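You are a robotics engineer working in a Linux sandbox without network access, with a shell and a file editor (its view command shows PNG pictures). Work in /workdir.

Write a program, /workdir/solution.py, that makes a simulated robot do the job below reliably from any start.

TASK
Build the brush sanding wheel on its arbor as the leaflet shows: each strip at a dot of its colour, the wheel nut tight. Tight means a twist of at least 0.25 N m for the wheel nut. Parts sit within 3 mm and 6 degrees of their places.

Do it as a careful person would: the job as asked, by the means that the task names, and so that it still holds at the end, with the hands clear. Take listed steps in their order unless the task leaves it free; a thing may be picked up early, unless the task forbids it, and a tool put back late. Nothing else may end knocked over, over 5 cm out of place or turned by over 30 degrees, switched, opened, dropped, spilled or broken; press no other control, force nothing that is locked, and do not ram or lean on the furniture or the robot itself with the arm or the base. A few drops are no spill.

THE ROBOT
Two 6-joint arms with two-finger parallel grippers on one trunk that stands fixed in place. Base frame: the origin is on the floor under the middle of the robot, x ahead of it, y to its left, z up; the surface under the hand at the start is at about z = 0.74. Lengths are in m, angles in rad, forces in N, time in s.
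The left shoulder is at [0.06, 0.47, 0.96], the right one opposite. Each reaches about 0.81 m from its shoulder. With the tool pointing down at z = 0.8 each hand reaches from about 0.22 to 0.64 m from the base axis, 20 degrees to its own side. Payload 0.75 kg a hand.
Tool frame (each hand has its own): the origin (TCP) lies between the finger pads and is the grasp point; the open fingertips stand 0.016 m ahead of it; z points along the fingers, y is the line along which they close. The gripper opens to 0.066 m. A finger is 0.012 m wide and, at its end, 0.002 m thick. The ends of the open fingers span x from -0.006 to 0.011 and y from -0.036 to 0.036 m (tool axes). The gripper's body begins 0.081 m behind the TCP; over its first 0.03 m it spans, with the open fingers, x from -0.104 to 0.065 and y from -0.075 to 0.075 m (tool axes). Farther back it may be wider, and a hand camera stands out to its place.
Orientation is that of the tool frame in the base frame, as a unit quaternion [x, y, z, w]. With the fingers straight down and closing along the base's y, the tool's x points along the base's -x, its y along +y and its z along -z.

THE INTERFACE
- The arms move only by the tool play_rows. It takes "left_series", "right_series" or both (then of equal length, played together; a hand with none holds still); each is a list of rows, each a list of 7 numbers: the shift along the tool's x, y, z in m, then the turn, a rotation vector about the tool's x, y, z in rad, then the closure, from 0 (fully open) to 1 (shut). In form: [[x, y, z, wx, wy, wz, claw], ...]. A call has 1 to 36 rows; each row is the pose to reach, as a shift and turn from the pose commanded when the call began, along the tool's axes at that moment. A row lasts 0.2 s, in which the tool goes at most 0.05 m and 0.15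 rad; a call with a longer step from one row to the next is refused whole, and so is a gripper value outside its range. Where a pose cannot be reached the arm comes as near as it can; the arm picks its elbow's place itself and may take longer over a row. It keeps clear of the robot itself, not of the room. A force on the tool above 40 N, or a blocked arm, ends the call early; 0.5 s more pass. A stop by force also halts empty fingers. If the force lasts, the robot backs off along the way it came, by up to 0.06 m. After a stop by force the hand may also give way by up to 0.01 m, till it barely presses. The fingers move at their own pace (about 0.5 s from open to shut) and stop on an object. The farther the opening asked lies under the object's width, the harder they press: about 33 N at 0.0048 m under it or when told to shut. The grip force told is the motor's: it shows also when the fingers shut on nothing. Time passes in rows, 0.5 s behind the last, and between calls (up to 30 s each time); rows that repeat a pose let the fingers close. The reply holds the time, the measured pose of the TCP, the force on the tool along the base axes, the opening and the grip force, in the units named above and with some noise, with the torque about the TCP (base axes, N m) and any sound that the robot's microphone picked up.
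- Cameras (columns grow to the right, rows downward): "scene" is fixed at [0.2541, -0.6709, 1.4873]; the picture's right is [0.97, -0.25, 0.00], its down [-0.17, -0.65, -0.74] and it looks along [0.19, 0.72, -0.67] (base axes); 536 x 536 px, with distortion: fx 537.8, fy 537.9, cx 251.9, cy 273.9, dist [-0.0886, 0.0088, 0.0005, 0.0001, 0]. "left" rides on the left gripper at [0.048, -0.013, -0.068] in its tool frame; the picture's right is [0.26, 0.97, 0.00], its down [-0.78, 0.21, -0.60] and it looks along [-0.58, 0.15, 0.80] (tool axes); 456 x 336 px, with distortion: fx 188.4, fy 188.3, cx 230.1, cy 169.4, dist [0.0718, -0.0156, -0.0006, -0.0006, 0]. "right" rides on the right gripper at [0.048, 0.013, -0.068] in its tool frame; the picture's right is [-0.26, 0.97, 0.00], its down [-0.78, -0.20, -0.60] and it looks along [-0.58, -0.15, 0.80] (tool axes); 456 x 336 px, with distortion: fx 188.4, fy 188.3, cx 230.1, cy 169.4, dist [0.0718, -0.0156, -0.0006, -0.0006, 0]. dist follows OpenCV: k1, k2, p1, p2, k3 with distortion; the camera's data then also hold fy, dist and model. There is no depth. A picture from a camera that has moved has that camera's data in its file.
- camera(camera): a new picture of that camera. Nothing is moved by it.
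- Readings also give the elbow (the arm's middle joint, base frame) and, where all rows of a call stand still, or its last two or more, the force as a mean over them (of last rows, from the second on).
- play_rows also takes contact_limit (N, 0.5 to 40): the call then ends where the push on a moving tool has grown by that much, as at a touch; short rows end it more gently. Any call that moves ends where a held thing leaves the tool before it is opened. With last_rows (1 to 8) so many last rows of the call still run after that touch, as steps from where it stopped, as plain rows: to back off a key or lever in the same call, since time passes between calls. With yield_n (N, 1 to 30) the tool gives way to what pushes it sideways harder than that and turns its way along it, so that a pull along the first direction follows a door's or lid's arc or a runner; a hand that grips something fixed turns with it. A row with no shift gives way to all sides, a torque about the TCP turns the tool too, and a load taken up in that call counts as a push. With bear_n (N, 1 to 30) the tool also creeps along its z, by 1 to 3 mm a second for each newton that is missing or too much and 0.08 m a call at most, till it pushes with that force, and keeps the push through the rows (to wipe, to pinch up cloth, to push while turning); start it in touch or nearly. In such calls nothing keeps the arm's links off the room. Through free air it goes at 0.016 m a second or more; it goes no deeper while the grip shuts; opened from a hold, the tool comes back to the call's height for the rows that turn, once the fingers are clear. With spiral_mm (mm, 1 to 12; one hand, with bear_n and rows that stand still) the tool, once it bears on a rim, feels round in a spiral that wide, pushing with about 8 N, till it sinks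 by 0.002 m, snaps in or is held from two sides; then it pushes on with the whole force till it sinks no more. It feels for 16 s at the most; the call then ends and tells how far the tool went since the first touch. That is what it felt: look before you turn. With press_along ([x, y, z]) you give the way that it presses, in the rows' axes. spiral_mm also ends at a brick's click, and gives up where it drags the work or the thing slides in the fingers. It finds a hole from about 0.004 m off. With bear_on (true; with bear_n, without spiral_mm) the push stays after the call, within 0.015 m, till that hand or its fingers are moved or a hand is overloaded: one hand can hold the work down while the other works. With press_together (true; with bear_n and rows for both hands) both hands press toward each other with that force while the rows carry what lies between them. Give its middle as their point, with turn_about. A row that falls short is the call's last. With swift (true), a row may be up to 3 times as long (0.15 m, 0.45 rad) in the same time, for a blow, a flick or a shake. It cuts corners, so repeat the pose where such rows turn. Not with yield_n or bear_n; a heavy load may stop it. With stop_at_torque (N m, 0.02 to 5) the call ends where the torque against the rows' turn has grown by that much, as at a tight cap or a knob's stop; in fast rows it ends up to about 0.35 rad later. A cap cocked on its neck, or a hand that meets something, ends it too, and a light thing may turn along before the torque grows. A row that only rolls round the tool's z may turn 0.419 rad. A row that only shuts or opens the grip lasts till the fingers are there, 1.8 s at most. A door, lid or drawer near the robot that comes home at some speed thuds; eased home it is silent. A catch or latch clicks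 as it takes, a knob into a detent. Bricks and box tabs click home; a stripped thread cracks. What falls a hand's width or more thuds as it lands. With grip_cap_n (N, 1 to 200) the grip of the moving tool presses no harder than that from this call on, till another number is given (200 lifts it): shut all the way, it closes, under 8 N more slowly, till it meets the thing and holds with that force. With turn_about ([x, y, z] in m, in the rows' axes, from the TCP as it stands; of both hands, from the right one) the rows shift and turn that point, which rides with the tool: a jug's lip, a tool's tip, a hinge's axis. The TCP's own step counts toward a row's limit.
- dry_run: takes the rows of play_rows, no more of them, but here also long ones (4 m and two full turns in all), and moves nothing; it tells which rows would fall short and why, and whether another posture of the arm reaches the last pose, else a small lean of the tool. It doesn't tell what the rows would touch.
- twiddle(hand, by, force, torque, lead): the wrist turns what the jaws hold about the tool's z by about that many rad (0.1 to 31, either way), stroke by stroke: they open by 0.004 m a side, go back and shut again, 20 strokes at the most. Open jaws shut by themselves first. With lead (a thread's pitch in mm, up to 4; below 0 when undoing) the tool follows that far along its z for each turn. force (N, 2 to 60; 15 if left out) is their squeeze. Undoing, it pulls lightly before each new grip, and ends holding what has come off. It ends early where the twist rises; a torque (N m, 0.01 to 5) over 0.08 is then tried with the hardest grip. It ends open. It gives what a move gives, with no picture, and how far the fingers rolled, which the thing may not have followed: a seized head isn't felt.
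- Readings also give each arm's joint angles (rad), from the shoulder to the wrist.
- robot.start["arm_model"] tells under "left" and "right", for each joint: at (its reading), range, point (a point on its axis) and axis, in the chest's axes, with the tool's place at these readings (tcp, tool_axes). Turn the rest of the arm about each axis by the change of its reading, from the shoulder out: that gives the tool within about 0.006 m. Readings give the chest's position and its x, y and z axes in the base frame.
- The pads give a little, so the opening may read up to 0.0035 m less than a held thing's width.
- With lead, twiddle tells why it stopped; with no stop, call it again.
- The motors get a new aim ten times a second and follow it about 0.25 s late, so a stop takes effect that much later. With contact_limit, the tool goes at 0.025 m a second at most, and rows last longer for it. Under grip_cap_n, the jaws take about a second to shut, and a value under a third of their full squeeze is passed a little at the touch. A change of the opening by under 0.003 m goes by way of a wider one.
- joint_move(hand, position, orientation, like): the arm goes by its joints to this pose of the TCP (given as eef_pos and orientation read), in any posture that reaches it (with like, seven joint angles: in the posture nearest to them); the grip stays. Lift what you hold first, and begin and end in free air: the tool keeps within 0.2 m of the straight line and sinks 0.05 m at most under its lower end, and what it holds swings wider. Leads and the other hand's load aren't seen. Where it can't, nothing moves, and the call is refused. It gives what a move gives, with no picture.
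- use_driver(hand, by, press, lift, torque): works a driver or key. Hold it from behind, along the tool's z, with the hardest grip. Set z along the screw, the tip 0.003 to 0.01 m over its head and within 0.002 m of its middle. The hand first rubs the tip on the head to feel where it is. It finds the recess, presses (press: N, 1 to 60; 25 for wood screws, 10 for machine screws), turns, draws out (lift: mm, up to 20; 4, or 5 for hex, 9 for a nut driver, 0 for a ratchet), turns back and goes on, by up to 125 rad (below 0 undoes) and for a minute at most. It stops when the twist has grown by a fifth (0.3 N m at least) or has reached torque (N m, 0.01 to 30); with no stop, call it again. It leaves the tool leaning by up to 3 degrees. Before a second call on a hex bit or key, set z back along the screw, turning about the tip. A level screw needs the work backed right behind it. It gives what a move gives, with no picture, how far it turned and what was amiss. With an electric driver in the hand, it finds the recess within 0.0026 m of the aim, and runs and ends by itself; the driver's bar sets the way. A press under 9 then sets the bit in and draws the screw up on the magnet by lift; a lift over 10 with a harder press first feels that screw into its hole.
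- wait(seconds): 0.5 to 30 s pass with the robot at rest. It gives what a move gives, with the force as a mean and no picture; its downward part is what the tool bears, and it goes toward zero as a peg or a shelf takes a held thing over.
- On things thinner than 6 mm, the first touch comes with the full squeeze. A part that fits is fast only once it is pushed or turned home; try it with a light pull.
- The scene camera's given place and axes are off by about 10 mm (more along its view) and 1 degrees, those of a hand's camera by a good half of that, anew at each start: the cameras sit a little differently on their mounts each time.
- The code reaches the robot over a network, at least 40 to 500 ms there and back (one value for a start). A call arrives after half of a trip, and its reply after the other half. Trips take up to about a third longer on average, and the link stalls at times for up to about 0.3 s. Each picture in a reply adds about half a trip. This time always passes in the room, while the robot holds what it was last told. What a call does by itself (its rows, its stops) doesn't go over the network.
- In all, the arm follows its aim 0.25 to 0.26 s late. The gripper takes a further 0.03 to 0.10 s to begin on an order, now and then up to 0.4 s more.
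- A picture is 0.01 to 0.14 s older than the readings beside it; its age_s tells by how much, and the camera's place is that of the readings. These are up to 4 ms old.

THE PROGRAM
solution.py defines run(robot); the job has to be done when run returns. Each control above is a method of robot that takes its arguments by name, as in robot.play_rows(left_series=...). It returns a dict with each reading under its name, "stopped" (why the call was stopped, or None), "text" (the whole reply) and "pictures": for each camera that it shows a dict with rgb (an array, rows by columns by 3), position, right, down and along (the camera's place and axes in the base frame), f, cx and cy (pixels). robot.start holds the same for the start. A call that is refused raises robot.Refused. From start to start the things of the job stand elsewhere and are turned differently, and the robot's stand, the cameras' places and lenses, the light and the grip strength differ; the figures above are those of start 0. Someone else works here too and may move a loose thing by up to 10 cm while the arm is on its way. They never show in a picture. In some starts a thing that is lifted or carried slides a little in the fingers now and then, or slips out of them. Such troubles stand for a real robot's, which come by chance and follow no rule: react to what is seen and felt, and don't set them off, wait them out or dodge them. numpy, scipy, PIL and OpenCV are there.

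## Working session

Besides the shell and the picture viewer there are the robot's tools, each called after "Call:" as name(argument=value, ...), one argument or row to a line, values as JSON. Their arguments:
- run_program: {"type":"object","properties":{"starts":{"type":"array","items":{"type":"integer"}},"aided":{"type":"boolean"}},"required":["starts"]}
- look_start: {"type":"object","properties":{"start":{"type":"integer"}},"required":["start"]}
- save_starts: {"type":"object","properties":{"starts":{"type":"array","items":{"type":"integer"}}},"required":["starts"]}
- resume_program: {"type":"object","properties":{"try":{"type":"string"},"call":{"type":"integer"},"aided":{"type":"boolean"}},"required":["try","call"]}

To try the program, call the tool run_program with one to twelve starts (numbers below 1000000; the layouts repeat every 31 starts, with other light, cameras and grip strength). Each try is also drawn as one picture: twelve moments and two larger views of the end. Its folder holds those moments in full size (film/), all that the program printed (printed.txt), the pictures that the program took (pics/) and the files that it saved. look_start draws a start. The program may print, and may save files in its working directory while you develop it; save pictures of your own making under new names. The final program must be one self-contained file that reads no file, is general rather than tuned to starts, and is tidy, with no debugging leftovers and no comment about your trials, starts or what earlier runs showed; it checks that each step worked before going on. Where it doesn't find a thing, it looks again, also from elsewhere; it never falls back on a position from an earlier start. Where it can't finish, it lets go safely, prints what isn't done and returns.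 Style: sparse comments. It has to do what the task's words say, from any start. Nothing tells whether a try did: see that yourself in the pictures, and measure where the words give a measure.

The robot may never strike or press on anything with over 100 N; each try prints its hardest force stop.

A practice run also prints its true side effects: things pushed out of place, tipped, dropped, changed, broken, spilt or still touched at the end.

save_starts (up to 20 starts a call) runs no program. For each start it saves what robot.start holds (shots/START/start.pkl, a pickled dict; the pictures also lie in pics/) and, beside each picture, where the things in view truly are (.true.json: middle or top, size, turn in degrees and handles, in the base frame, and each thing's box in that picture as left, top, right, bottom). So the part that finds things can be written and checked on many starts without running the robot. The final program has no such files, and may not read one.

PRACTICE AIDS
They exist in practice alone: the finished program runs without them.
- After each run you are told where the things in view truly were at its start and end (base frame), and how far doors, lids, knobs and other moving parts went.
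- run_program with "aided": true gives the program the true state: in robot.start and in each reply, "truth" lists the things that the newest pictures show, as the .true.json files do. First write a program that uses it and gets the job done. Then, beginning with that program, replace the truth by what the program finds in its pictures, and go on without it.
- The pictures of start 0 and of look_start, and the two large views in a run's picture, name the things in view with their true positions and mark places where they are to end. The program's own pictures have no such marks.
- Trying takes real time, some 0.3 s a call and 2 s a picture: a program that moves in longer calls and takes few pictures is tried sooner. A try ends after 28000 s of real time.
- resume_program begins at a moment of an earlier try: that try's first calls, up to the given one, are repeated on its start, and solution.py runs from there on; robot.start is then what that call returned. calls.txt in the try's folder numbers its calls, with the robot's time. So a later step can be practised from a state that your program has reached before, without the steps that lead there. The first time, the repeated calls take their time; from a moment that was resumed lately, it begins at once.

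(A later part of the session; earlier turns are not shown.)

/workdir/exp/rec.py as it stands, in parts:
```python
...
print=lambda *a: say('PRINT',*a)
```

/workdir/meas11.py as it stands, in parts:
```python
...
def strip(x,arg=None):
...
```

Call:
run_program(
  starts=[0,1,2,3,4,5,13,23],
  aided=true,
)

```text
start 0: the program ran to its end; ended at 874 s after 344 calls; force stops 0; side effects: none; picture: runs/018_start0/film.png
truly, at the start (base frame, m): spacer collar middle [0.414, 0.178, 0.748], turned -41.0 degrees; flange middle [0.382, 0.094, 0.745], turned -7.0 degrees; flange middle [0.523, -0.059, 0.745], turned 138.0 degrees; slotted hub middle [0.527, 0.124, 0.77], turned -1.0 degrees; coarse brush strip middle [0.439, 0.338, 0.778], turned -80.0 degrees; coarse brush strip middle [0.478, 0.345, 0.778], turned -80.0 degrees; coarse brush strip middle [0.517, 0.352, 0.778], turned -80.0 degrees; coarse brush strip middle [0.557, 0.359, 0.778], turned -80.0 degrees; coarse brush strip middle [0.596, 0.366, 0.778], turned -80.0 degrees; coarse brush strip middle [0.636, 0.373, 0.778], turned -80.0 degrees; fine brush strip middle [0.313, -0.314, 0.778], turned -71.0 degrees; fine brush strip middle [0.35, -0.3, 0.778], turned -71.0 degrees; fine brush strip middle [0.388, -0.287, 0.778], turned -71.0 degrees; fine brush strip middle [0.426, -0.274, 0.778], turned -71.0 degrees; fine brush strip middle [0.463, -0.26, 0.778], turned -71.0 degrees; fine brush strip middle [0.501, -0.247, 0.778], turned -71.0 degrees
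truly, at the end (base frame, m): spacer collar middle [0.525, 0.032, 0.762], turned 57.0 degrees; flange middle [0.525, 0.032, 0.775], turned 74.0 degrees; flange middle [0.523, -0.059, 0.745], turned 138.0 degrees; slotted hub middle [0.525, 0.032, 0.81], turned 30.0 degrees; coarse brush strip middle [0.525, -0.015, 0.81], turned -90.0 degrees; coarse brush strip middle [0.565, 0.056, 0.81], turned 31.0 degrees; coarse brush strip middle [0.525, 0.079, 0.81], turned 90.0 degrees; coarse brush strip middle [0.565, 0.009, 0.81], turned -29.0 degrees; coarse brush strip middle [0.484, 0.009, 0.81], turned -150.0 degrees; coarse brush strip middle [0.484, 0.055, 0.81], turned 151.0 degrees; fine brush strip middle [0.313, -0.314, 0.778], turned -71.0 degrees; fine brush strip middle [0.35, -0.3, 0.778], turned -71.0 degrees; fine brush strip middle [0.388, -0.287, 0.778], turned -71.0 degrees; fine brush strip middle [0.426, -0.274, 0.778], turned -71.0 degrees; fine brush strip middle [0.463, -0.26, 0.778], turned -71.0 degrees; fine brush strip middle [0.501, -0.247, 0.778], turned -71.0 degrees
      ~~~~~~~~~~~~~~^^^^^^^
TypeError: dispatcher for __array_function__ did not return an iterable

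start 1: the program ran to its end; ended at 557 s after 214 calls; force stops 0; side effects: none; picture: runs/018_start1/film.png
truly, at the start (base frame, m): spacer collar middle [0.258, 0.111, 0.748], turned -56.0 degrees; flange middle [0.713, 0.277, 0.745], turned -107.0 degrees; flange middle [0.425, 0.116, 0.745], turned 68.0 degrees; slotted hub middle [0.543, -0.167, 0.77], turned -50.0 degrees; coarse brush strip middle [0.424, 0.357, 0.778], turned -82.0 degrees; coarse brush strip middle [0.464, 0.362, 0.778], turned -82.0 degrees; coarse brush strip middle [0.503, 0.368, 0.778], turned -82.0 degrees; coarse brush strip middle [0.543, 0.373, 0.778], turned -82.0 degrees; coarse brush strip middle [0.582, 0.378, 0.778], turned -82.0 degrees; coarse brush strip middle [0.622, 0.383, 0.778], turned -82.0 degrees; fine brush strip middle [0.459, -0.29, 0.778], turned -96.0 degrees; fine brush strip middle [0.499, -0.294, 0.778], turned -96.0 degrees; fine brush strip middle [0.539, -0.299, 0.778], turned -96.0 degrees; fine brush strip middle [0.579, -0.303, 0.778], turned -96.0 degrees; fine brush strip middle [0.619, -0.307, 0.778], turned -96.0 degrees; fine brush strip middle [0.658, -0.311, 0.778], turned -96.0 degrees
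truly, at the end (base frame, m): flange middle [0.713, 0.277, 0.745], turned -107.0 degrees; flange middle [0.525, 0.032, 0.775], turned 131.0 degrees; slotted hub middle [0.525, 0.032, 0.81], turned 30.0 degrees; coarse brush strip middle [0.424, 0.357, 0.778], turned -82.0 degrees; coarse brush strip middle [0.464, 0.362, 0.778], turned -82.0 degrees; coarse brush strip middle [0.503, 0.368, 0.778], turned -82.0 degrees; coarse brush strip middle [0.543, 0.373, 0.778], turned -82.0 degrees; coarse brush strip middle [0.582, 0.378, 0.778], turned -82.0 degrees; coarse brush strip middle [0.622, 0.383, 0.778], turned -82.0 degrees; fine brush strip middle [0.459, -0.29, 0.778], turned -96.0 degrees; fine brush strip middle [0.499, -0.294, 0.778], turned -96.0 degrees; fine brush strip middle [0.539, -0.299, 0.778], turned -96.0 degrees; fine brush strip middle [0.579, -0.303, 0.778], turned -96.0 degrees; fine brush strip middle [0.619, -0.307, 0.778], turned -96.0 degrees; fine brush strip middle [0.658, -0.311, 0.778], turned -96.0 degrees; wheel nut middle [0.427, -0.105, 0.752], turned 99.0 degrees
      ~~~~~~~~~~~~~~^^^^^^^
TypeError: dispatcher for __array_function__ did not return an iterable

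start 2: the program ran to its end; ended at 188 s after 84 calls; force stops 7, the hardest at 40 N; side effects: bw spacer is still touched; picture: runs/018_start2/film.png
truly, at the start (base frame, m): spacer collar middle [0.426, 0.141, 0.748], turned -26.0 degrees; flange middle [0.755, 0.361, 0.745], turned 153.0 degrees; flange middle [0.312, 0.138, 0.745], turned -126.0 degrees; slotted hub middle [0.46, -0.078, 0.77], turned -62.0 degrees; coarse brush strip middle [0.372, 0.305, 0.778], turned -77.0 degrees; coarse brush strip middle [0.41, 0.314, 0.778], turned -77.0 degrees; coarse brush strip middle [0.449, 0.323, 0.778], turned -77.0 degrees; coarse brush strip middle [0.488, 0.332, 0.778], turned -77.0 degrees; coarse brush strip middle [0.527, 0.341, 0.778], turned -77.0 degrees; coarse brush strip middle [0.566, 0.35, 0.778], turned -77.0 degrees; fine brush strip middle [0.503, -0.274, 0.778], turned -93.0 degrees; fine brush strip middle [0.543, -0.276, 0.778], turned -93.0 degrees; fine brush strip middle [0.582, -0.278, 0.778], turned -93.0 degrees; fine brush strip middle [0.622, -0.28, 0.778], turned -93.0 degrees; fine brush strip middle [0.662, -0.282, 0.778], turned -93.0 degrees; fine brush strip middle [0.702, -0.283, 0.778], turned -93.0 degrees
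truly, at the end (base frame, m): spacer collar middle [0.525, 0.032, 0.786], turned 73.0 degrees; flange middle [0.755, 0.361, 0.745], turned 153.0 degrees; flange middle [0.312, 0.138, 0.745], turned -126.0 degrees; slotted hub middle [0.46, -0.078, 0.77], turned -62.0 degrees; coarse brush strip middle [0.372, 0.305, 0.778], turned -77.0 degrees; coarse brush strip middle [0.41, 0.314, 0.778], turned -77.0 degrees; coarse brush strip middle [0.449, 0.323, 0.778], turned -77.0 degrees; coarse brush strip middle [0.488, 0.332, 0.778], turned -77.0 degrees; coarse brush strip middle [0.527, 0.341, 0.778], turned -77.0 degrees; coarse brush strip middle [0.566, 0.35, 0.778], turned -77.0 degrees; fine brush strip middle [0.503, -0.274, 0.778], turned -93.0 degrees; fine brush strip middle [0.543, -0.276, 0.778], turned -93.0 degrees; fine brush strip middle [0.582, -0.278, 0.778], turned -93.0 degrees; fine brush strip middle [0.622, -0.28, 0.778], turned -93.0 degrees; fine brush strip middle [0.662, -0.282, 0.778], turned -93.0 degrees; fine brush strip middle [0.702, -0.283, 0.778], turned -93.0 degrees
he {thing.kind.name} could not be fitted")
<run_path>.Failed: the spacer collar could not be fitted

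start 3: the program ran to its end; ended at 2049 s after 773 calls; force stops 0; side effects: none; picture: runs/018_start3/film.png
truly, at the start (base frame, m): spacer collar middle [0.436, 0.086, 0.748], turned 128.0 degrees; flange middle [0.598, 0.266, 0.745], turned -62.0 degrees; flange middle [0.606, 0.106, 0.745], turned -76.0 degrees; slotted hub middle [0.442, 0.448, 0.77], turned -59.0 degrees; coarse brush strip middle [0.328, 0.179, 0.778], turned -60.0 degrees; coarse brush strip middle [0.363, 0.199, 0.778], turned -60.0 degrees; coarse brush strip middle [0.398, 0.219, 0.778], turned -60.0 degrees; coarse brush strip middle [0.432, 0.239, 0.778], turned -60.0 degrees; coarse brush strip middle [0.467, 0.259, 0.778], turned -60.0 degrees; coarse brush strip middle [0.502, 0.279, 0.778], turned -60.0 degrees; fine brush strip middle [0.509, -0.315, 0.778], turned -85.0 degrees; fine brush strip middle [0.549, -0.311, 0.778], turned -85.0 degrees; fine brush strip middle [0.589, -0.308, 0.778], turned -85.0 degrees; fine brush strip middle [0.628, -0.305, 0.778], turned -85.0 degrees; fine brush strip middle [0.668, -0.302, 0.778], turned -85.0 degrees; fine brush strip middle [0.708, -0.298, 0.778], turned -85.0 degrees
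truly, at the end (base frame, m): flange middle [0.525, 0.032, 0.845], turned -60.0 degrees; slotted hub middle [0.525, 0.032, 0.81], turned -30.0 degrees; coarse brush strip middle [0.566, 0.055, 0.81], turned 30.0 degrees; coarse brush strip middle [0.525, 0.079, 0.81], turned 90.0 degrees; coarse brush strip middle [0.484, 0.008, 0.81], turned -150.0 degrees; coarse brush strip middle [0.484, 0.055, 0.81], turned 150.0 degrees; coarse brush strip middle [0.525, -0.015, 0.81], turned -90.0 degrees; coarse brush strip middle [0.566, 0.008, 0.81], turned -30.0 degrees; fine brush strip middle [0.501, -0.009, 0.81], turned -120.0 degrees; fine brush strip middle [0.501, 0.073, 0.81], turned 120.0 degrees; fine brush strip middle [0.572, 0.032, 0.81], turned 0.0 degrees; fine brush strip middle [0.548, 0.073, 0.81], turned 61.0 degrees; fine brush strip middle [0.478, 0.032, 0.81], turned 180.0 degrees; fine brush strip middle [0.548, -0.009, 0.81], turned -60.0 degrees; wheel nut middle [0.525, 0.031, 0.862], turned -65.0 degrees; coarse strip rack middle [0.414, 0.23, 0.752], turned -60.0 degrees

start 4: the program ran to its end; ended at 908 s after 330 calls; force stops 1, the hardest at 40 N; side effects: none; picture: runs/018_start4/film.png
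truly, at the start (base frame, m): spacer collar middle [0.417, 0.141, 0.748], turned 138.0 degrees; flange middle [0.386, 0.043, 0.745], turned -70.0 degrees; flange middle [0.712, -0.271, 0.745], turned -144.0 degrees; slotted hub middle [0.636, 0.093, 0.77], turned -172.0 degrees; coarse brush strip middle [0.333, 0.305, 0.778], turned -90.0 degrees; coarse brush strip middle [0.373, 0.305, 0.778], turned -90.0 degrees; coarse brush strip middle [0.413, 0.305, 0.778], turned -90.0 degrees; coarse brush strip middle [0.453, 0.305, 0.778], turned -90.0 degrees; coarse brush strip middle [0.493, 0.305, 0.778], turned -90.0 degrees; coarse brush strip middle [0.533, 0.304, 0.778], turned -90.0 degrees; fine brush strip middle [0.378, -0.281, 0.778], turned -60.0 degrees; fine brush strip middle [0.412, -0.261, 0.778], turned -60.0 degrees; fine brush strip middle [0.447, -0.241, 0.778], turned -60.0 degrees; fine brush strip middle [0.481, -0.221, 0.778], turned -60.0 degrees; fine brush strip middle [0.516, -0.201, 0.778], turned -60.0 degrees; fine brush strip middle [0.55, -0.18, 0.778], turned -60.0 degrees
truly, at the end (base frame, m): spacer collar middle [0.525, 0.032, 0.762], turned -174.0 degrees; flange middle [0.525, 0.032, 0.775], turned -21.0 degrees; flange middle [0.712, -0.271, 0.745], turned -144.0 degrees; slotted hub middle [0.525, 0.032, 0.81], turned 152.0 degrees; coarse brush strip middle [0.524, 0.079, 0.81], turned 91.0 degrees; coarse brush strip middle [0.484, 0.055, 0.81], turned 151.0 degrees; coarse brush strip middle [0.526, -0.015, 0.81], turned -89.0 degrees; coarse brush strip middle [0.565, 0.056, 0.81], turned 31.0 degrees; coarse brush strip middle [0.566, 0.009, 0.81], turned -29.0 degrees; coarse brush strip middle [0.485, 0.008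, 0.81], turned -149.0 degrees; fine brush strip middle [0.373, 0.04, 0.77], turned 76.0 degrees; fine brush strip middle [0.412, -0.261, 0.778], turned -60.0 degrees; fine brush strip middle [0.447, -0.241, 0.778], turned -60.0 degrees; fine brush strip middle [0.481, -0.221, 0.778], turned -60.0 degrees; fine brush strip middle [0.516, -0.201, 0.778], turned -60.0 degrees; fine brush strip middle [0.55, -0.18, 0.778], turned -60.0 degrees
      ~~~~~~~~~~~~~~^^^^^^^
TypeError: dispatcher for __array_function__ did not return an iterable

start 5: the program ran to its end; ended at 309 s after 121 calls; force stops 0; side effects: none; picture: runs/018_start5/film.png
truly, at the start (base frame, m): spacer collar middle [0.256, 0.225, 0.748], turned 45.0 degrees; flange middle [0.519, 0.211, 0.745], turned -161.0 degrees; flange middle [0.568, -0.07, 0.745], turned -79.0 degrees; slotted hub middle [0.377, 0.149, 0.77], turned -53.0 degrees; coarse brush strip middle [0.48, 0.411, 0.778], turned -116.0 degrees; coarse brush strip middle [0.516, 0.394, 0.778], turned -116.0 degrees; coarse brush strip middle [0.552, 0.376, 0.778], turned -116.0 degrees; coarse brush strip middle [0.588, 0.359, 0.778], turned -116.0 degrees; coarse brush strip middle [0.624, 0.342, 0.778], turned -116.0 degrees; coarse brush strip middle [0.66, 0.324, 0.778], turned -116.0 degrees; fine brush strip middle [0.387, -0.292, 0.778], turned -100.0 degrees; fine brush strip middle [0.426, -0.299, 0.778], turned -100.0 degrees; fine brush strip middle [0.465, -0.306, 0.778], turned -100.0 degrees; fine brush strip middle [0.505, -0.313, 0.778], turned -100.0 degrees; fine brush strip middle [0.544, -0.321, 0.778], turned -100.0 degrees; fine brush strip middle [0.583, -0.328, 0.778],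 turned -100.0 degrees
truly, at the end (base frame, m): flange middle [0.525, 0.032, 0.775], turned -132.0 degrees; flange middle [0.568, -0.07, 0.745], turned -79.0 degrees; slotted hub middle [0.525, 0.032, 0.81], turned 30.0 degrees; coarse brush strip middle [0.48, 0.411, 0.778], turned -116.0 degrees; coarse brush strip middle [0.516, 0.394, 0.778], turned -116.0 degrees; coarse brush strip middle [0.552, 0.376, 0.778], turned -116.0 degrees; coarse brush strip middle [0.588, 0.359, 0.778], turned -116.0 degrees; coarse brush strip middle [0.624, 0.342, 0.778], turned -116.0 degrees; coarse brush strip middle [0.66, 0.324, 0.778], turned -116.0 degrees; fine brush strip middle [0.387, -0.292, 0.778], turned -100.0 degrees; fine brush strip middle [0.426, -0.299, 0.778], turned -100.0 degrees; fine brush strip middle [0.465, -0.306, 0.778], turned -100.0 degrees; fine brush strip middle [0.505, -0.313, 0.778], turned -100.0 degrees; fine brush strip middle [0.544, -0.321, 0.778], turned -100.0 degrees; fine brush strip middle [0.583, -0.328, 0.778], turned -100.0 degrees; wheel nut middle [0.36, -0.13, 0.752], turned 19.0 degrees
      ~~~~~~~~~~~~~~^^^^^^^
TypeError: dispatcher for __array_function__ did not return an iterable

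start 13: the program ran to its end; ended at 337 s after 131 calls; force stops 0; side effects: none; picture: runs/018_start13/film.png
truly, at the start (base frame, m): spacer collar middle [0.322, 0.357, 0.748], turned -163.0 degrees; flange middle [0.528, 0.303, 0.745], turned 180.0 degrees; flange middle [0.461, 0.138, 0.745], turned -16.0 degrees; slotted hub middle [0.59, -0.039, 0.77], turned -143.0 degrees; coarse brush strip middle [0.502, 0.463, 0.778], turned -81.0 degrees; coarse brush strip middle [0.542, 0.469, 0.778], turned -81.0 degrees; coarse brush strip middle [0.581, 0.475, 0.778], turned -81.0 degrees; coarse brush strip middle [0.621, 0.481, 0.778], turned -81.0 degrees; coarse brush strip middle [0.66, 0.487, 0.778], turned -81.0 degrees; coarse brush strip middle [0.7, 0.494, 0.778], turned -81.0 degrees; fine brush strip middle [0.375, -0.177, 0.778], turned -100.0 degrees; fine brush strip middle [0.414, -0.184, 0.778], turned -100.0 degrees; fine brush strip middle [0.453, -0.191, 0.778], turned -100.0 degrees; fine brush strip middle [0.493, -0.198, 0.778], turned -100.0 degrees; fine brush strip middle [0.532, -0.206, 0.778], turned -100.0 degrees; fine brush strip middle [0.571, -0.213, 0.778], turned -100.0 degrees
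truly, at the end (base frame, m): flange middle [0.575, 0.132, 0.775], turned -140.0 degrees; flange middle [0.469, 0.188, 0.745], turned -12.0 degrees; slotted hub middle [0.575, 0.132, 0.81], turned 149.0 degrees; coarse brush strip middle [0.502, 0.463, 0.778], turned -81.0 degrees; coarse brush strip middle [0.542, 0.469, 0.778], turned -81.0 degrees; coarse brush strip middle [0.581, 0.475, 0.778], turned -81.0 degrees; coarse brush strip middle [0.621, 0.481, 0.778], turned -81.0 degrees; coarse brush strip middle [0.66, 0.487, 0.778], turned -81.0 degrees; coarse brush strip middle [0.7, 0.494, 0.778], turned -81.0 degrees; fine brush strip middle [0.375, -0.177, 0.778], turned -100.0 degrees; fine brush strip middle [0.414, -0.184, 0.778], turned -100.0 degrees; fine brush strip middle [0.453, -0.191, 0.778], turned -100.0 degrees; fine brush strip middle [0.493, -0.198, 0.778], turned -100.0 degrees; fine brush strip middle [0.532, -0.206, 0.778], turned -100.0 degrees; fine brush strip middle [0.571, -0.213, 0.778], turned -100.0 degrees; wheel nut middle [0.408, -0.026, 0.752], turned 115.0 degrees
      ~~~~~~~~~~~~~~^^^^^^^
TypeError: dispatcher for __array_function__ did not return an iterable

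start 23: the program ran to its end; ended at 326 s after 132 calls; force stops 1, the hardest at 47 N; side effects: bw spacer is still touched; picture: runs/018_start23/film.png
truly, at the start (base frame, m): spacer collar middle [0.618, -0.074, 0.748], turned -100.0 degrees; flange middle [0.491, 0.159, 0.745], turned 146.0 degrees; flange middle [0.418, -0.004, 0.745], turned 170.0 degrees; slotted hub middle [0.544, -0.127, 0.77], turned -111.0 degrees; coarse brush strip middle [0.478, 0.292, 0.778], turned -84.0 degrees; coarse brush strip middle [0.518, 0.296, 0.778], turned -84.0 degrees; coarse brush strip middle [0.557, 0.3, 0.778], turned -84.0 degrees; coarse brush strip middle [0.597, 0.304, 0.778], turned -84.0 degrees; coarse brush strip middle [0.637, 0.308, 0.778], turned -84.0 degrees; coarse brush strip middle [0.677, 0.312, 0.778], turned -84.0 degrees; fine brush strip middle [0.411, -0.325, 0.778], turned -78.0 degrees; fine brush strip middle [0.45, -0.317, 0.778], turned -78.0 degrees; fine brush strip middle [0.489, -0.308, 0.778], turned -78.0 degrees; fine brush strip middle [0.528, -0.3, 0.778], turned -78.0 degrees; fine brush strip middle [0.568, -0.291, 0.778], turned -78.0 degrees; fine brush strip middle [0.607, -0.283, 0.778], turned -78.0 degrees
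truly, at the end (base frame, m): spacer collar middle [0.574, 0.032, 0.92], turned -105.0 degrees; flange middle [0.491, 0.159, 0.745], turned 146.0 degrees; flange middle [0.418, -0.004, 0.745], turned 170.0 degrees; slotted hub middle [0.368, -0.164, 0.77], turned 150.0 degrees; coarse brush strip middle [0.478, 0.292, 0.778], turned -84.0 degrees; coarse brush strip middle [0.518, 0.296, 0.778], turned -84.0 degrees; coarse brush strip middle [0.677, 0.312, 0.778], turned -84.0 degrees; fine brush strip middle [0.411, -0.325, 0.778], turned -78.0 degrees; fine brush strip middle [0.45, -0.317, 0.778], turned -78.0 degrees; fine brush strip middle [0.489, -0.308, 0.778], turned -78.0 degrees; fine brush strip middle [0.528, -0.3, 0.778], turned -78.0 degrees; fine brush strip middle [0.568, -0.291, 0.778], turned -78.0 degrees; fine brush strip middle [0.607, -0.283, 0.778], turned -78.0 degrees; wheel nut middle [0.427, -0.08, 0.752], turned -174.0 degrees; leaflet middle [0.776, 0.015, 0.873], turned -86.0 degrees; coarse strip rack middle [0.577, 0.303, 0.752], turned -84.0 degrees
he {thing.kind.name} could not be fitted")
<run_path>.Failed: the spacer collar could not be fitted
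```

```bash
cd /workdir && cat > summ.py <<'E'
import sys,re,glob
for d in sorted(sum((glob.glob(f'/workdir/runs/{a}') for a in sys.argv[1:]),[])):
    L=open(d+'/out.txt').read().split('\n'); cur=['##'+d.split('/')[-1]]; n=0
    for i,l in enumerate(L):
        s=l.strip(); nx=L[i+1].strip() if i+1<len(L) else ''
        if s.startswith('>route'):
            m=re.match(r'= \((\S+) (\w)\w+ g\((.*?)\) \[.*?\] \[(.*?)\] (\w+)',nx)
            if m and (float(m[1])>5.7 or m[3].split(',')[0] in('180','-180')): cur.append('%s%s:%.1f'%(m[2],m[3],float(m[1])))
            elif m and m[5]=='None': cur.append('~')
        if s.startswith('>enter'): n+=1
        if s.startswith('>is_caught') and 'False' in nx: cur.append('NOTCAUGHT')
        for k in ('push_home','make_room','put_aside','search'):
            if s.startswith('>'+k): cur.append(k.upper())
        if s.startswith('PRINT'): cur.append('\n   L%d %s'%(i+1,s[20:130]))
        if s.startswith('== checkpoint'): cur.append(s.split()[2]+('(E%d)'%n if n>1 else '')); n=0
        if re.match(r'\S*(Error|Failed|Refused|Exception)',l): cur.append('\n   '+l[:150])
    print(*cur,'|',L[-2])
E
python3 summ.py '018*'; tail -12 runs/018_start0/out.txt | head -9
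```

```text
##018_start0 stock s1 
   L79 the flange sticks on the arbor. PUT_ASIDE SEARCH 
   L110 the flange sticks on the arbor. PUT_ASIDE SEARCH f2(E3) h3 c4 c5 c6 ~ c7 c8 c9 ~ 
   L364 the fine strip is not where it was. SEARCH 
   TypeError: dispatcher for __array_function__ did not return an iterable | real 1026 cpu 50 robot 873.9
##018_start1 stock 
   L67 the spacer collar sits askew in the hand. PUT_ASIDE SEARCH 
   L122 the spacer collar sits askew in the hand. PUT_ASIDE SEARCH s1(E5) f2 h3 
   L221 the coarse strip is not where it was. SEARCH 
   TypeError: dispatcher for __array_function__ did not return an iterable | real 671 cpu 33 robot 557.3
##018_start13 stock s1 f2 ~ h3 l180,30:5.2 
   L109 the coarse strip is not where it was. SEARCH 
   TypeError: dispatcher for __array_function__ did not return an iterable | real 425 cpu 32 robot 336.5
##018_start2 stock 
   L43 the spacer collar sticks on the arbor. PUT_ASIDE 
   L47 the left arm stopped in row 5 (left hand): the force on the tool passed its limit at 40 N (the readings are fr PUT_ASIDE 
   L51 the left arm stopped in row 5 (left hand): the force on the tool passed its limit at 40 N (the readings are fr PUT_ASIDE 
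   L55 the left arm stopped in row 5 (left hand): the force on the tool passed its limit at 40 N (the readings are fr PUT_ASIDE 
   L59 the left arm stopped in row 4 (left hand): the force on the tool passed its limit at 40 N (the readings are fr PUT_ASIDE 
   L63 the left arm stopped in row 5 (left hand): the force on the tool passed its limit at 40 N (the readings are fr PUT_ASIDE 
   L67 the left arm stopped in row 5 (left hand): the force on the tool passed its limit at 40 N (the readings are fr PUT_ASIDE 
   L71 the left arm stopped in row 5 (left hand): the force on the tool passed its limit at 40 N (the readings are fr 
   <run_path>.Failed: the spacer collar could not be fitted | real 248 cpu 23 robot 187.8
##018_start23 stock l0,10:inf MAKE_ROOM ~ 
   L131 the left arm stopped in row 22 (left hand): the force on the tool passed its limit at 47 N (the readings are f PUT_ASIDE 
   L134 there is no place to put the spacer collar down. PUT_ASIDE 
   L137 there is no place to put the spacer collar down. PUT_ASIDE 
   L140 there is no place to put the spacer collar down. PUT_ASIDE 
   L143 there is no place to put the spacer collar down. PUT_ASIDE 
   L146 there is no place to put the spacer collar down. PUT_ASIDE 
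   L149 there is no place to put the spacer collar down. PUT_ASIDE 
   L152 there is no place to put the spacer collar down. 
   <run_path>.Failed: the spacer collar could not be fitted | real 415 cpu 30 robot 325.8
##018_start3 stock s1(E2) 
   L85 the flange sticks on the arbor. PUT_ASIDE SEARCH f2(E2) h3 c4 c5 c6(E2) c7 c8 ~ c9 ~ f10(E2) ~ f11 ~ f12 ~ f13 ~ f14(E2) f15 
   L615 the flange is not where it was. SEARCH 
   L626 the flange is not where it was. SEARCH 
   L637 the flange is not where it was. SEARCH 
   L648 the flange is not where it was. SEARCH 
   L659 the flange is not where it was. SEARCH 
   L670 the flange is not where it was. SEARCH 
   L693 the flange sits askew in the hand. PUT_ASIDE SEARCH f16 w17 | real 2297 cpu 85 robot 2049.2
##018_start4 stock s1(E3) f2 h3 c4 c5 c6 c7 ~ c8 c9 ~ 
   L361 the left arm stopped in row 9 (left hand): the force on the tool passed its limit at 40 N (the readings are fr PUT_ASIDE SEARCH 
   TypeError: dispatcher for __array_function__ did not return an iterable | real 1073 cpu 48 robot 907.9
##018_start5 stock s1 f2 h3 
   L117 the coarse strip is not where it was. SEARCH 
   TypeError: dispatcher for __array_function__ did not return an iterable | real 399 cpu 27 robot 308.8
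                    ~~~~~~~~~~^^^^^^^^^^^^^^^^^^^
  File "solution.py", line 1747, in g
    try: return f(*a,**k)
                ~^^^^^^^^
  File "solution.py", line 933, in find_round
    places = outline_places(view, kind.outline, z, centre, (0.3, 0.3), 0.002, yaws, 4)
  File "solution.py", line 822, in outline_places
    n = int(np.linalg.norm(np.concatenate(loops), axis=1).max() * MM / cell) + 3
                           ~~~~~~~~~~~~~~^^^^^^^
```

```bash
cd /workdir && p(){ sed -n "$2p" runs/018_start$1/out.txt | sed 's/  */ /g' | cut -c1-${3:-130}; echo ---; }; p 2 26,47 400; p 0 62,79; p 3 70,85; p 4 352,361 200; p 23 120,131 100
```

```text
 miss [2.9 0.1 0.6]
 miss [ 0.8 0.6 -0.2]
 >check_hold left @61 t138
 see#25 spacer collar 0.70 79 [ 0.1 0.3 0.4 -7.3 -12.7 -0. ]
 >enter left [527.7 28.1 844.7 160] 0.0009 0.005 @63 t140
 miss [-1.9 0.7 -3.4]
 miss [-0.9 0.4 -0.7]
 miss [-0.8 0.4 -1.5]
 miss [-0.4 0.6 -1.7]
 >sunk left [527.7 28.1 844.7 160] @68 t163
 = 0.0002231
 >sunk left [527.7 28.1 844.7 160] @69 t166
 = 0.00563
 = True
 >sunk left [527.7 28.1 754.5 160] @70 t171
 = -0.009885
 ! Failed the spacer collar sticks on the arbor
PRINT Trying again: the spacer collar sticks on the arbor.
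 >put_aside left @70 t171
 >regain @71 t173
 ! Stopped the left arm stopped in row 5 (left hand): the force on the tool passed its limit at 40 N (the readings are from after the stop); the commanded pose is now the measured one
PRINT Trying again: the left arm stopped in row 5 (left hand): the force on the tool passed its limit at 40 N (the readings are from after the stop); the commanded pose is now the measured one.
---
 see#28 flange 0.61 73 [ 2. -0.1 0.7 -5.8 -112.6 0. ]
 see#28 flange 0.43 74 [ 0.4 -0.1 1.2 -36.7 103.3 0. ]
 see#28 flange 0.46 75 [ 1.2 -1.4 0.2 -28.1 -178.6 -0. ]
 see#28 flange 0.22 76 [-2.5 -1. 2. 5.8 45.2 -0. ]
 see#28 flange 0.28 73 [ 1.1 0.7 -0.9 1.4 -51.8 0. ]
 see#28 flange 0.28 73 [-1.1 0.1 2. 56.4 41.2 -0. ]
 >enter left [525.9 30.8 844.4 120] 0.0009 0.005 @83 t193
 miss [-1.3 -0.2 0.1]
 miss [-0.8 -0.4 -0.8]
 >sunk left [525.9 30.8 844.4 120] @86 t207
 = 0.002531
 >sunk left [525.9 30.8 844.4 120] @87 t210
 = 0.007135
 = True
 >sunk left [525.9 30.8 770.2 120] @88 t214
 = -0.008229
 ! Failed the flange sticks on the arbor
PRINT Trying again: the flange sticks on the arbor.
---
 see#29 flange 0.42 75 [ 2.9 1.7 -0.2 0.6 63.3 -0. ]
 see#29 flange 0.74 73 [ 2.7 -0.1 0.5 -5.9 -232.6 0.1]
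 see#29 flange 0.28 76 [-4.5 -1.9 1.3 11.2 56.1 0. ]
 see#29 flange 0.24 76 [ -0. -1.1 -3.5 -4.3 -75.4 0. ]
 see#29 flange 0.12 36 [-0.8 -2.1 0.5 13.2 8.8 -0. ]
 >enter left [519.1 32.9 844.1 160] 0.0009 0.005 @85 t191
 miss [-0.2 0.6 -0.5]
 >sunk left [519.1 32.9 844.1 160] @87 t200
 = 0.003697
 >sunk left [519.1 32.9 844.1 160] @88 t203
 = 0.00562
 = True
 >sunk left [519.1 32.9 769.9 160] @89 t207
 = -0.009179
 ! Failed the flange sticks on the arbor
PRINT Trying again: the flange sticks on the arbor.
---
 >sunk left [512.2 50.7 839.7 120] @311 t857
 = 0.007023
 = True
 >sunk left [512.2 50.8 814.7 120] @312 t859
 = 0.0006866
 >is_caught left [512.2 50.8 814.7 120] @312 t859
 >regain @313 t862
 ! Stopped the left arm stopped in row 9 (left hand): the force on the tool passed its limit at 40 N (the readings are from after the stop); the commanded pose is now the measured one
 ! Stopped the left arm stopped in row 9 (left hand): the force on the tool passed its limit at 40 N (the readings are from after the stop); the commanded pose is now the measured one
PRINT Trying again: the left arm stopped in row 9 (left hand): the force on the tool passed its limit at 40 N (the readings are from after the stop); the commanded pose is now the measured one.
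---
 see#33 spacer collar 0.35 74 [ -1.4 -4.9 7.1 -57.6 33.5 -0. ]
 see#33 spacer collar 0.31 61 [ 0.8 1. -4.5 24.9 67.4 0. ]
 >enter left [573.5 35.3 844.2 120] 0.0009 0.005 @121 t300
 miss [-0.1 0.2 -0.8]
 >sunk left [573.5 35.3 844.2 120] @123 t309
 = 0.007233
 >sunk left [573.5 35.3 844.2 120] @123 t309
 = 0.007233
 = True
 >regain @124 t314
 ! Stopped the left arm stopped in row 22 (left hand): the force on the tool passed its limit at 47 
PRINT Trying again: the left arm stopped in row 22 (left hand): the force on the tool passed its lim
---
```

```bash
cd /workdir && p(){ sed -n "$2p" runs/018_start$1/out.txt | sed 's/  */ /g' | cut -c1-${3:-130}; echo ---; }; for a in "0 357,361" "1 214,218" "5 110,114" "13 102,106" "3 608,612" "3 676,690"; do p $a; done; grep -h '^rack' runs/018_start{0,1,5,13}/out.txt
```

```text
 >slot_in fine strip hub 4 @334 t844
 >route fine strip . 0.07 @334 t844
 = (3.596 right g(-90,10) [0.0 0.0 0.0 0] [344.8 -80.0 740.0 0] None)
 >pick right fine strip g(-90,10) [0.0 0.0 0.0 0] @334 t844
 see#75 fine strip 0.50 288 [ -4.8 9.6 -1.1 -14.4 21.5 -33.1]
---
 >slot_in coarse strip hub 9 @204 t528
 >route coarse strip . 0.07 @204 t528
 = (1.917 left g(-90,45) [0.0 0.0 0.0 0] [525.9 10.2 814.6 -90] 0)
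 >pick left coarse strip g(-90,45) [0.0 0.0 0.0 0] @204 t528
 see#53 coarse strip 0.02 257 [ 3.2 4.1 -1.6 0.7 5.9 -222.6]
---
 >slot_in coarse strip hub 1 @111 t280
 >route coarse strip . 0.07 @111 t280
 = (0.7419 left g(89,30) [0.0 0.0 0.0 0] [541.4 41.7 814.9 29] 0)
 >pick left coarse strip g(89,30) [0.0 0.0 0.0 0] @111 t280
 see#33 coarse strip 0.18 312 [ 2.2 10.8 -0.6 -2. 9.9 -48.9]
---
 >slot_in coarse strip hub 11 @122 t311
 >route coarse strip . 0.07 @122 t311
 = (5.247 left g(180,30) [0.0 0.0 0.0 0] [591.6 121.1 815.9 -30] 0)
 >pick left coarse strip g(180,30) [0.0 0.0 0.0 0] @122 t311
 see#35 coarse strip 0.05 163 [-1.5 -8.2 -0.1 2.3 -0.3 19.9]
---
 >slide_on flange @546 t1419
 >route flange . 0.0492 @546 t1419
 = (2.638 left g(0,45) [0.0 0.0 0.0 100] [519.1 32.9 839.9 100] 0)
 >pick left flange g(0,45) [0.0 0.0 0.0 100] @546 t1419
 see#106 flange 0.47 81 [-0.2 0.1 -0.6 3.8 4. -0. ]
---
 = (2.618 left g(0,45) [0.0 0.0 0.0 100] [519.1 32.9 839.9 100] 0)
 >pick left flange g(0,45) [0.0 0.0 0.0 100] @601 t1548
 see#130 flange 0.59 81 [-0.7 1.1 0.3 2.3 5.1 -0. ]
 miss [1.5 1.9 1. ]
 miss [2. 1.9 0.5]
 miss [1.7 1.9 0.2]
 >check_hold left @611 t1578
 see#131 flange 0.14 74 [ 2.9 -0.2 0.6 -8.9 -14.5 -0. ]
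 see#131 flange 0.14 74 [ 2.9 -0.2 0.6 -8.4 -14.3 -0. ]
 see#131 flange 0.12 73 [ 1.8 0.2 0.2 4.2 -92.7 0. ]
 see#131 flange 0.37 77 [ 3.5 1.4 -6.4 7.6 -128.3 0. ]
 see#131 flange 0.24 73 [ 5.7 2.4 7.8 -5.3 -68.6 -0. ]
 see#131 flange 0.31 47 [-1.5 0.2 -6.5 21.7 -1. -0. ]
 see#131 flange 0.26 76 [ -1.6 -2.3 -2. -24.5 5.5 0. ]
 see#131 flange 0.30 56 [ 1.6 -2.1 3.6 27.6 13.5 -0. ]
---
rack [539.1 356.4 740.0 10]
rack [405.7 -281.4 740.0 20]
rack [507.5 383.2 740.0 -138]
rack [557.0 -299.0 740.0 -6]
rack [564.7 362.2 740.0 -40]
rack [474.9 -310.2 740.0 -11]
rack [615.0 483.3 740.0 9]
rack [470.1 -194.2 740.0 -11]
```

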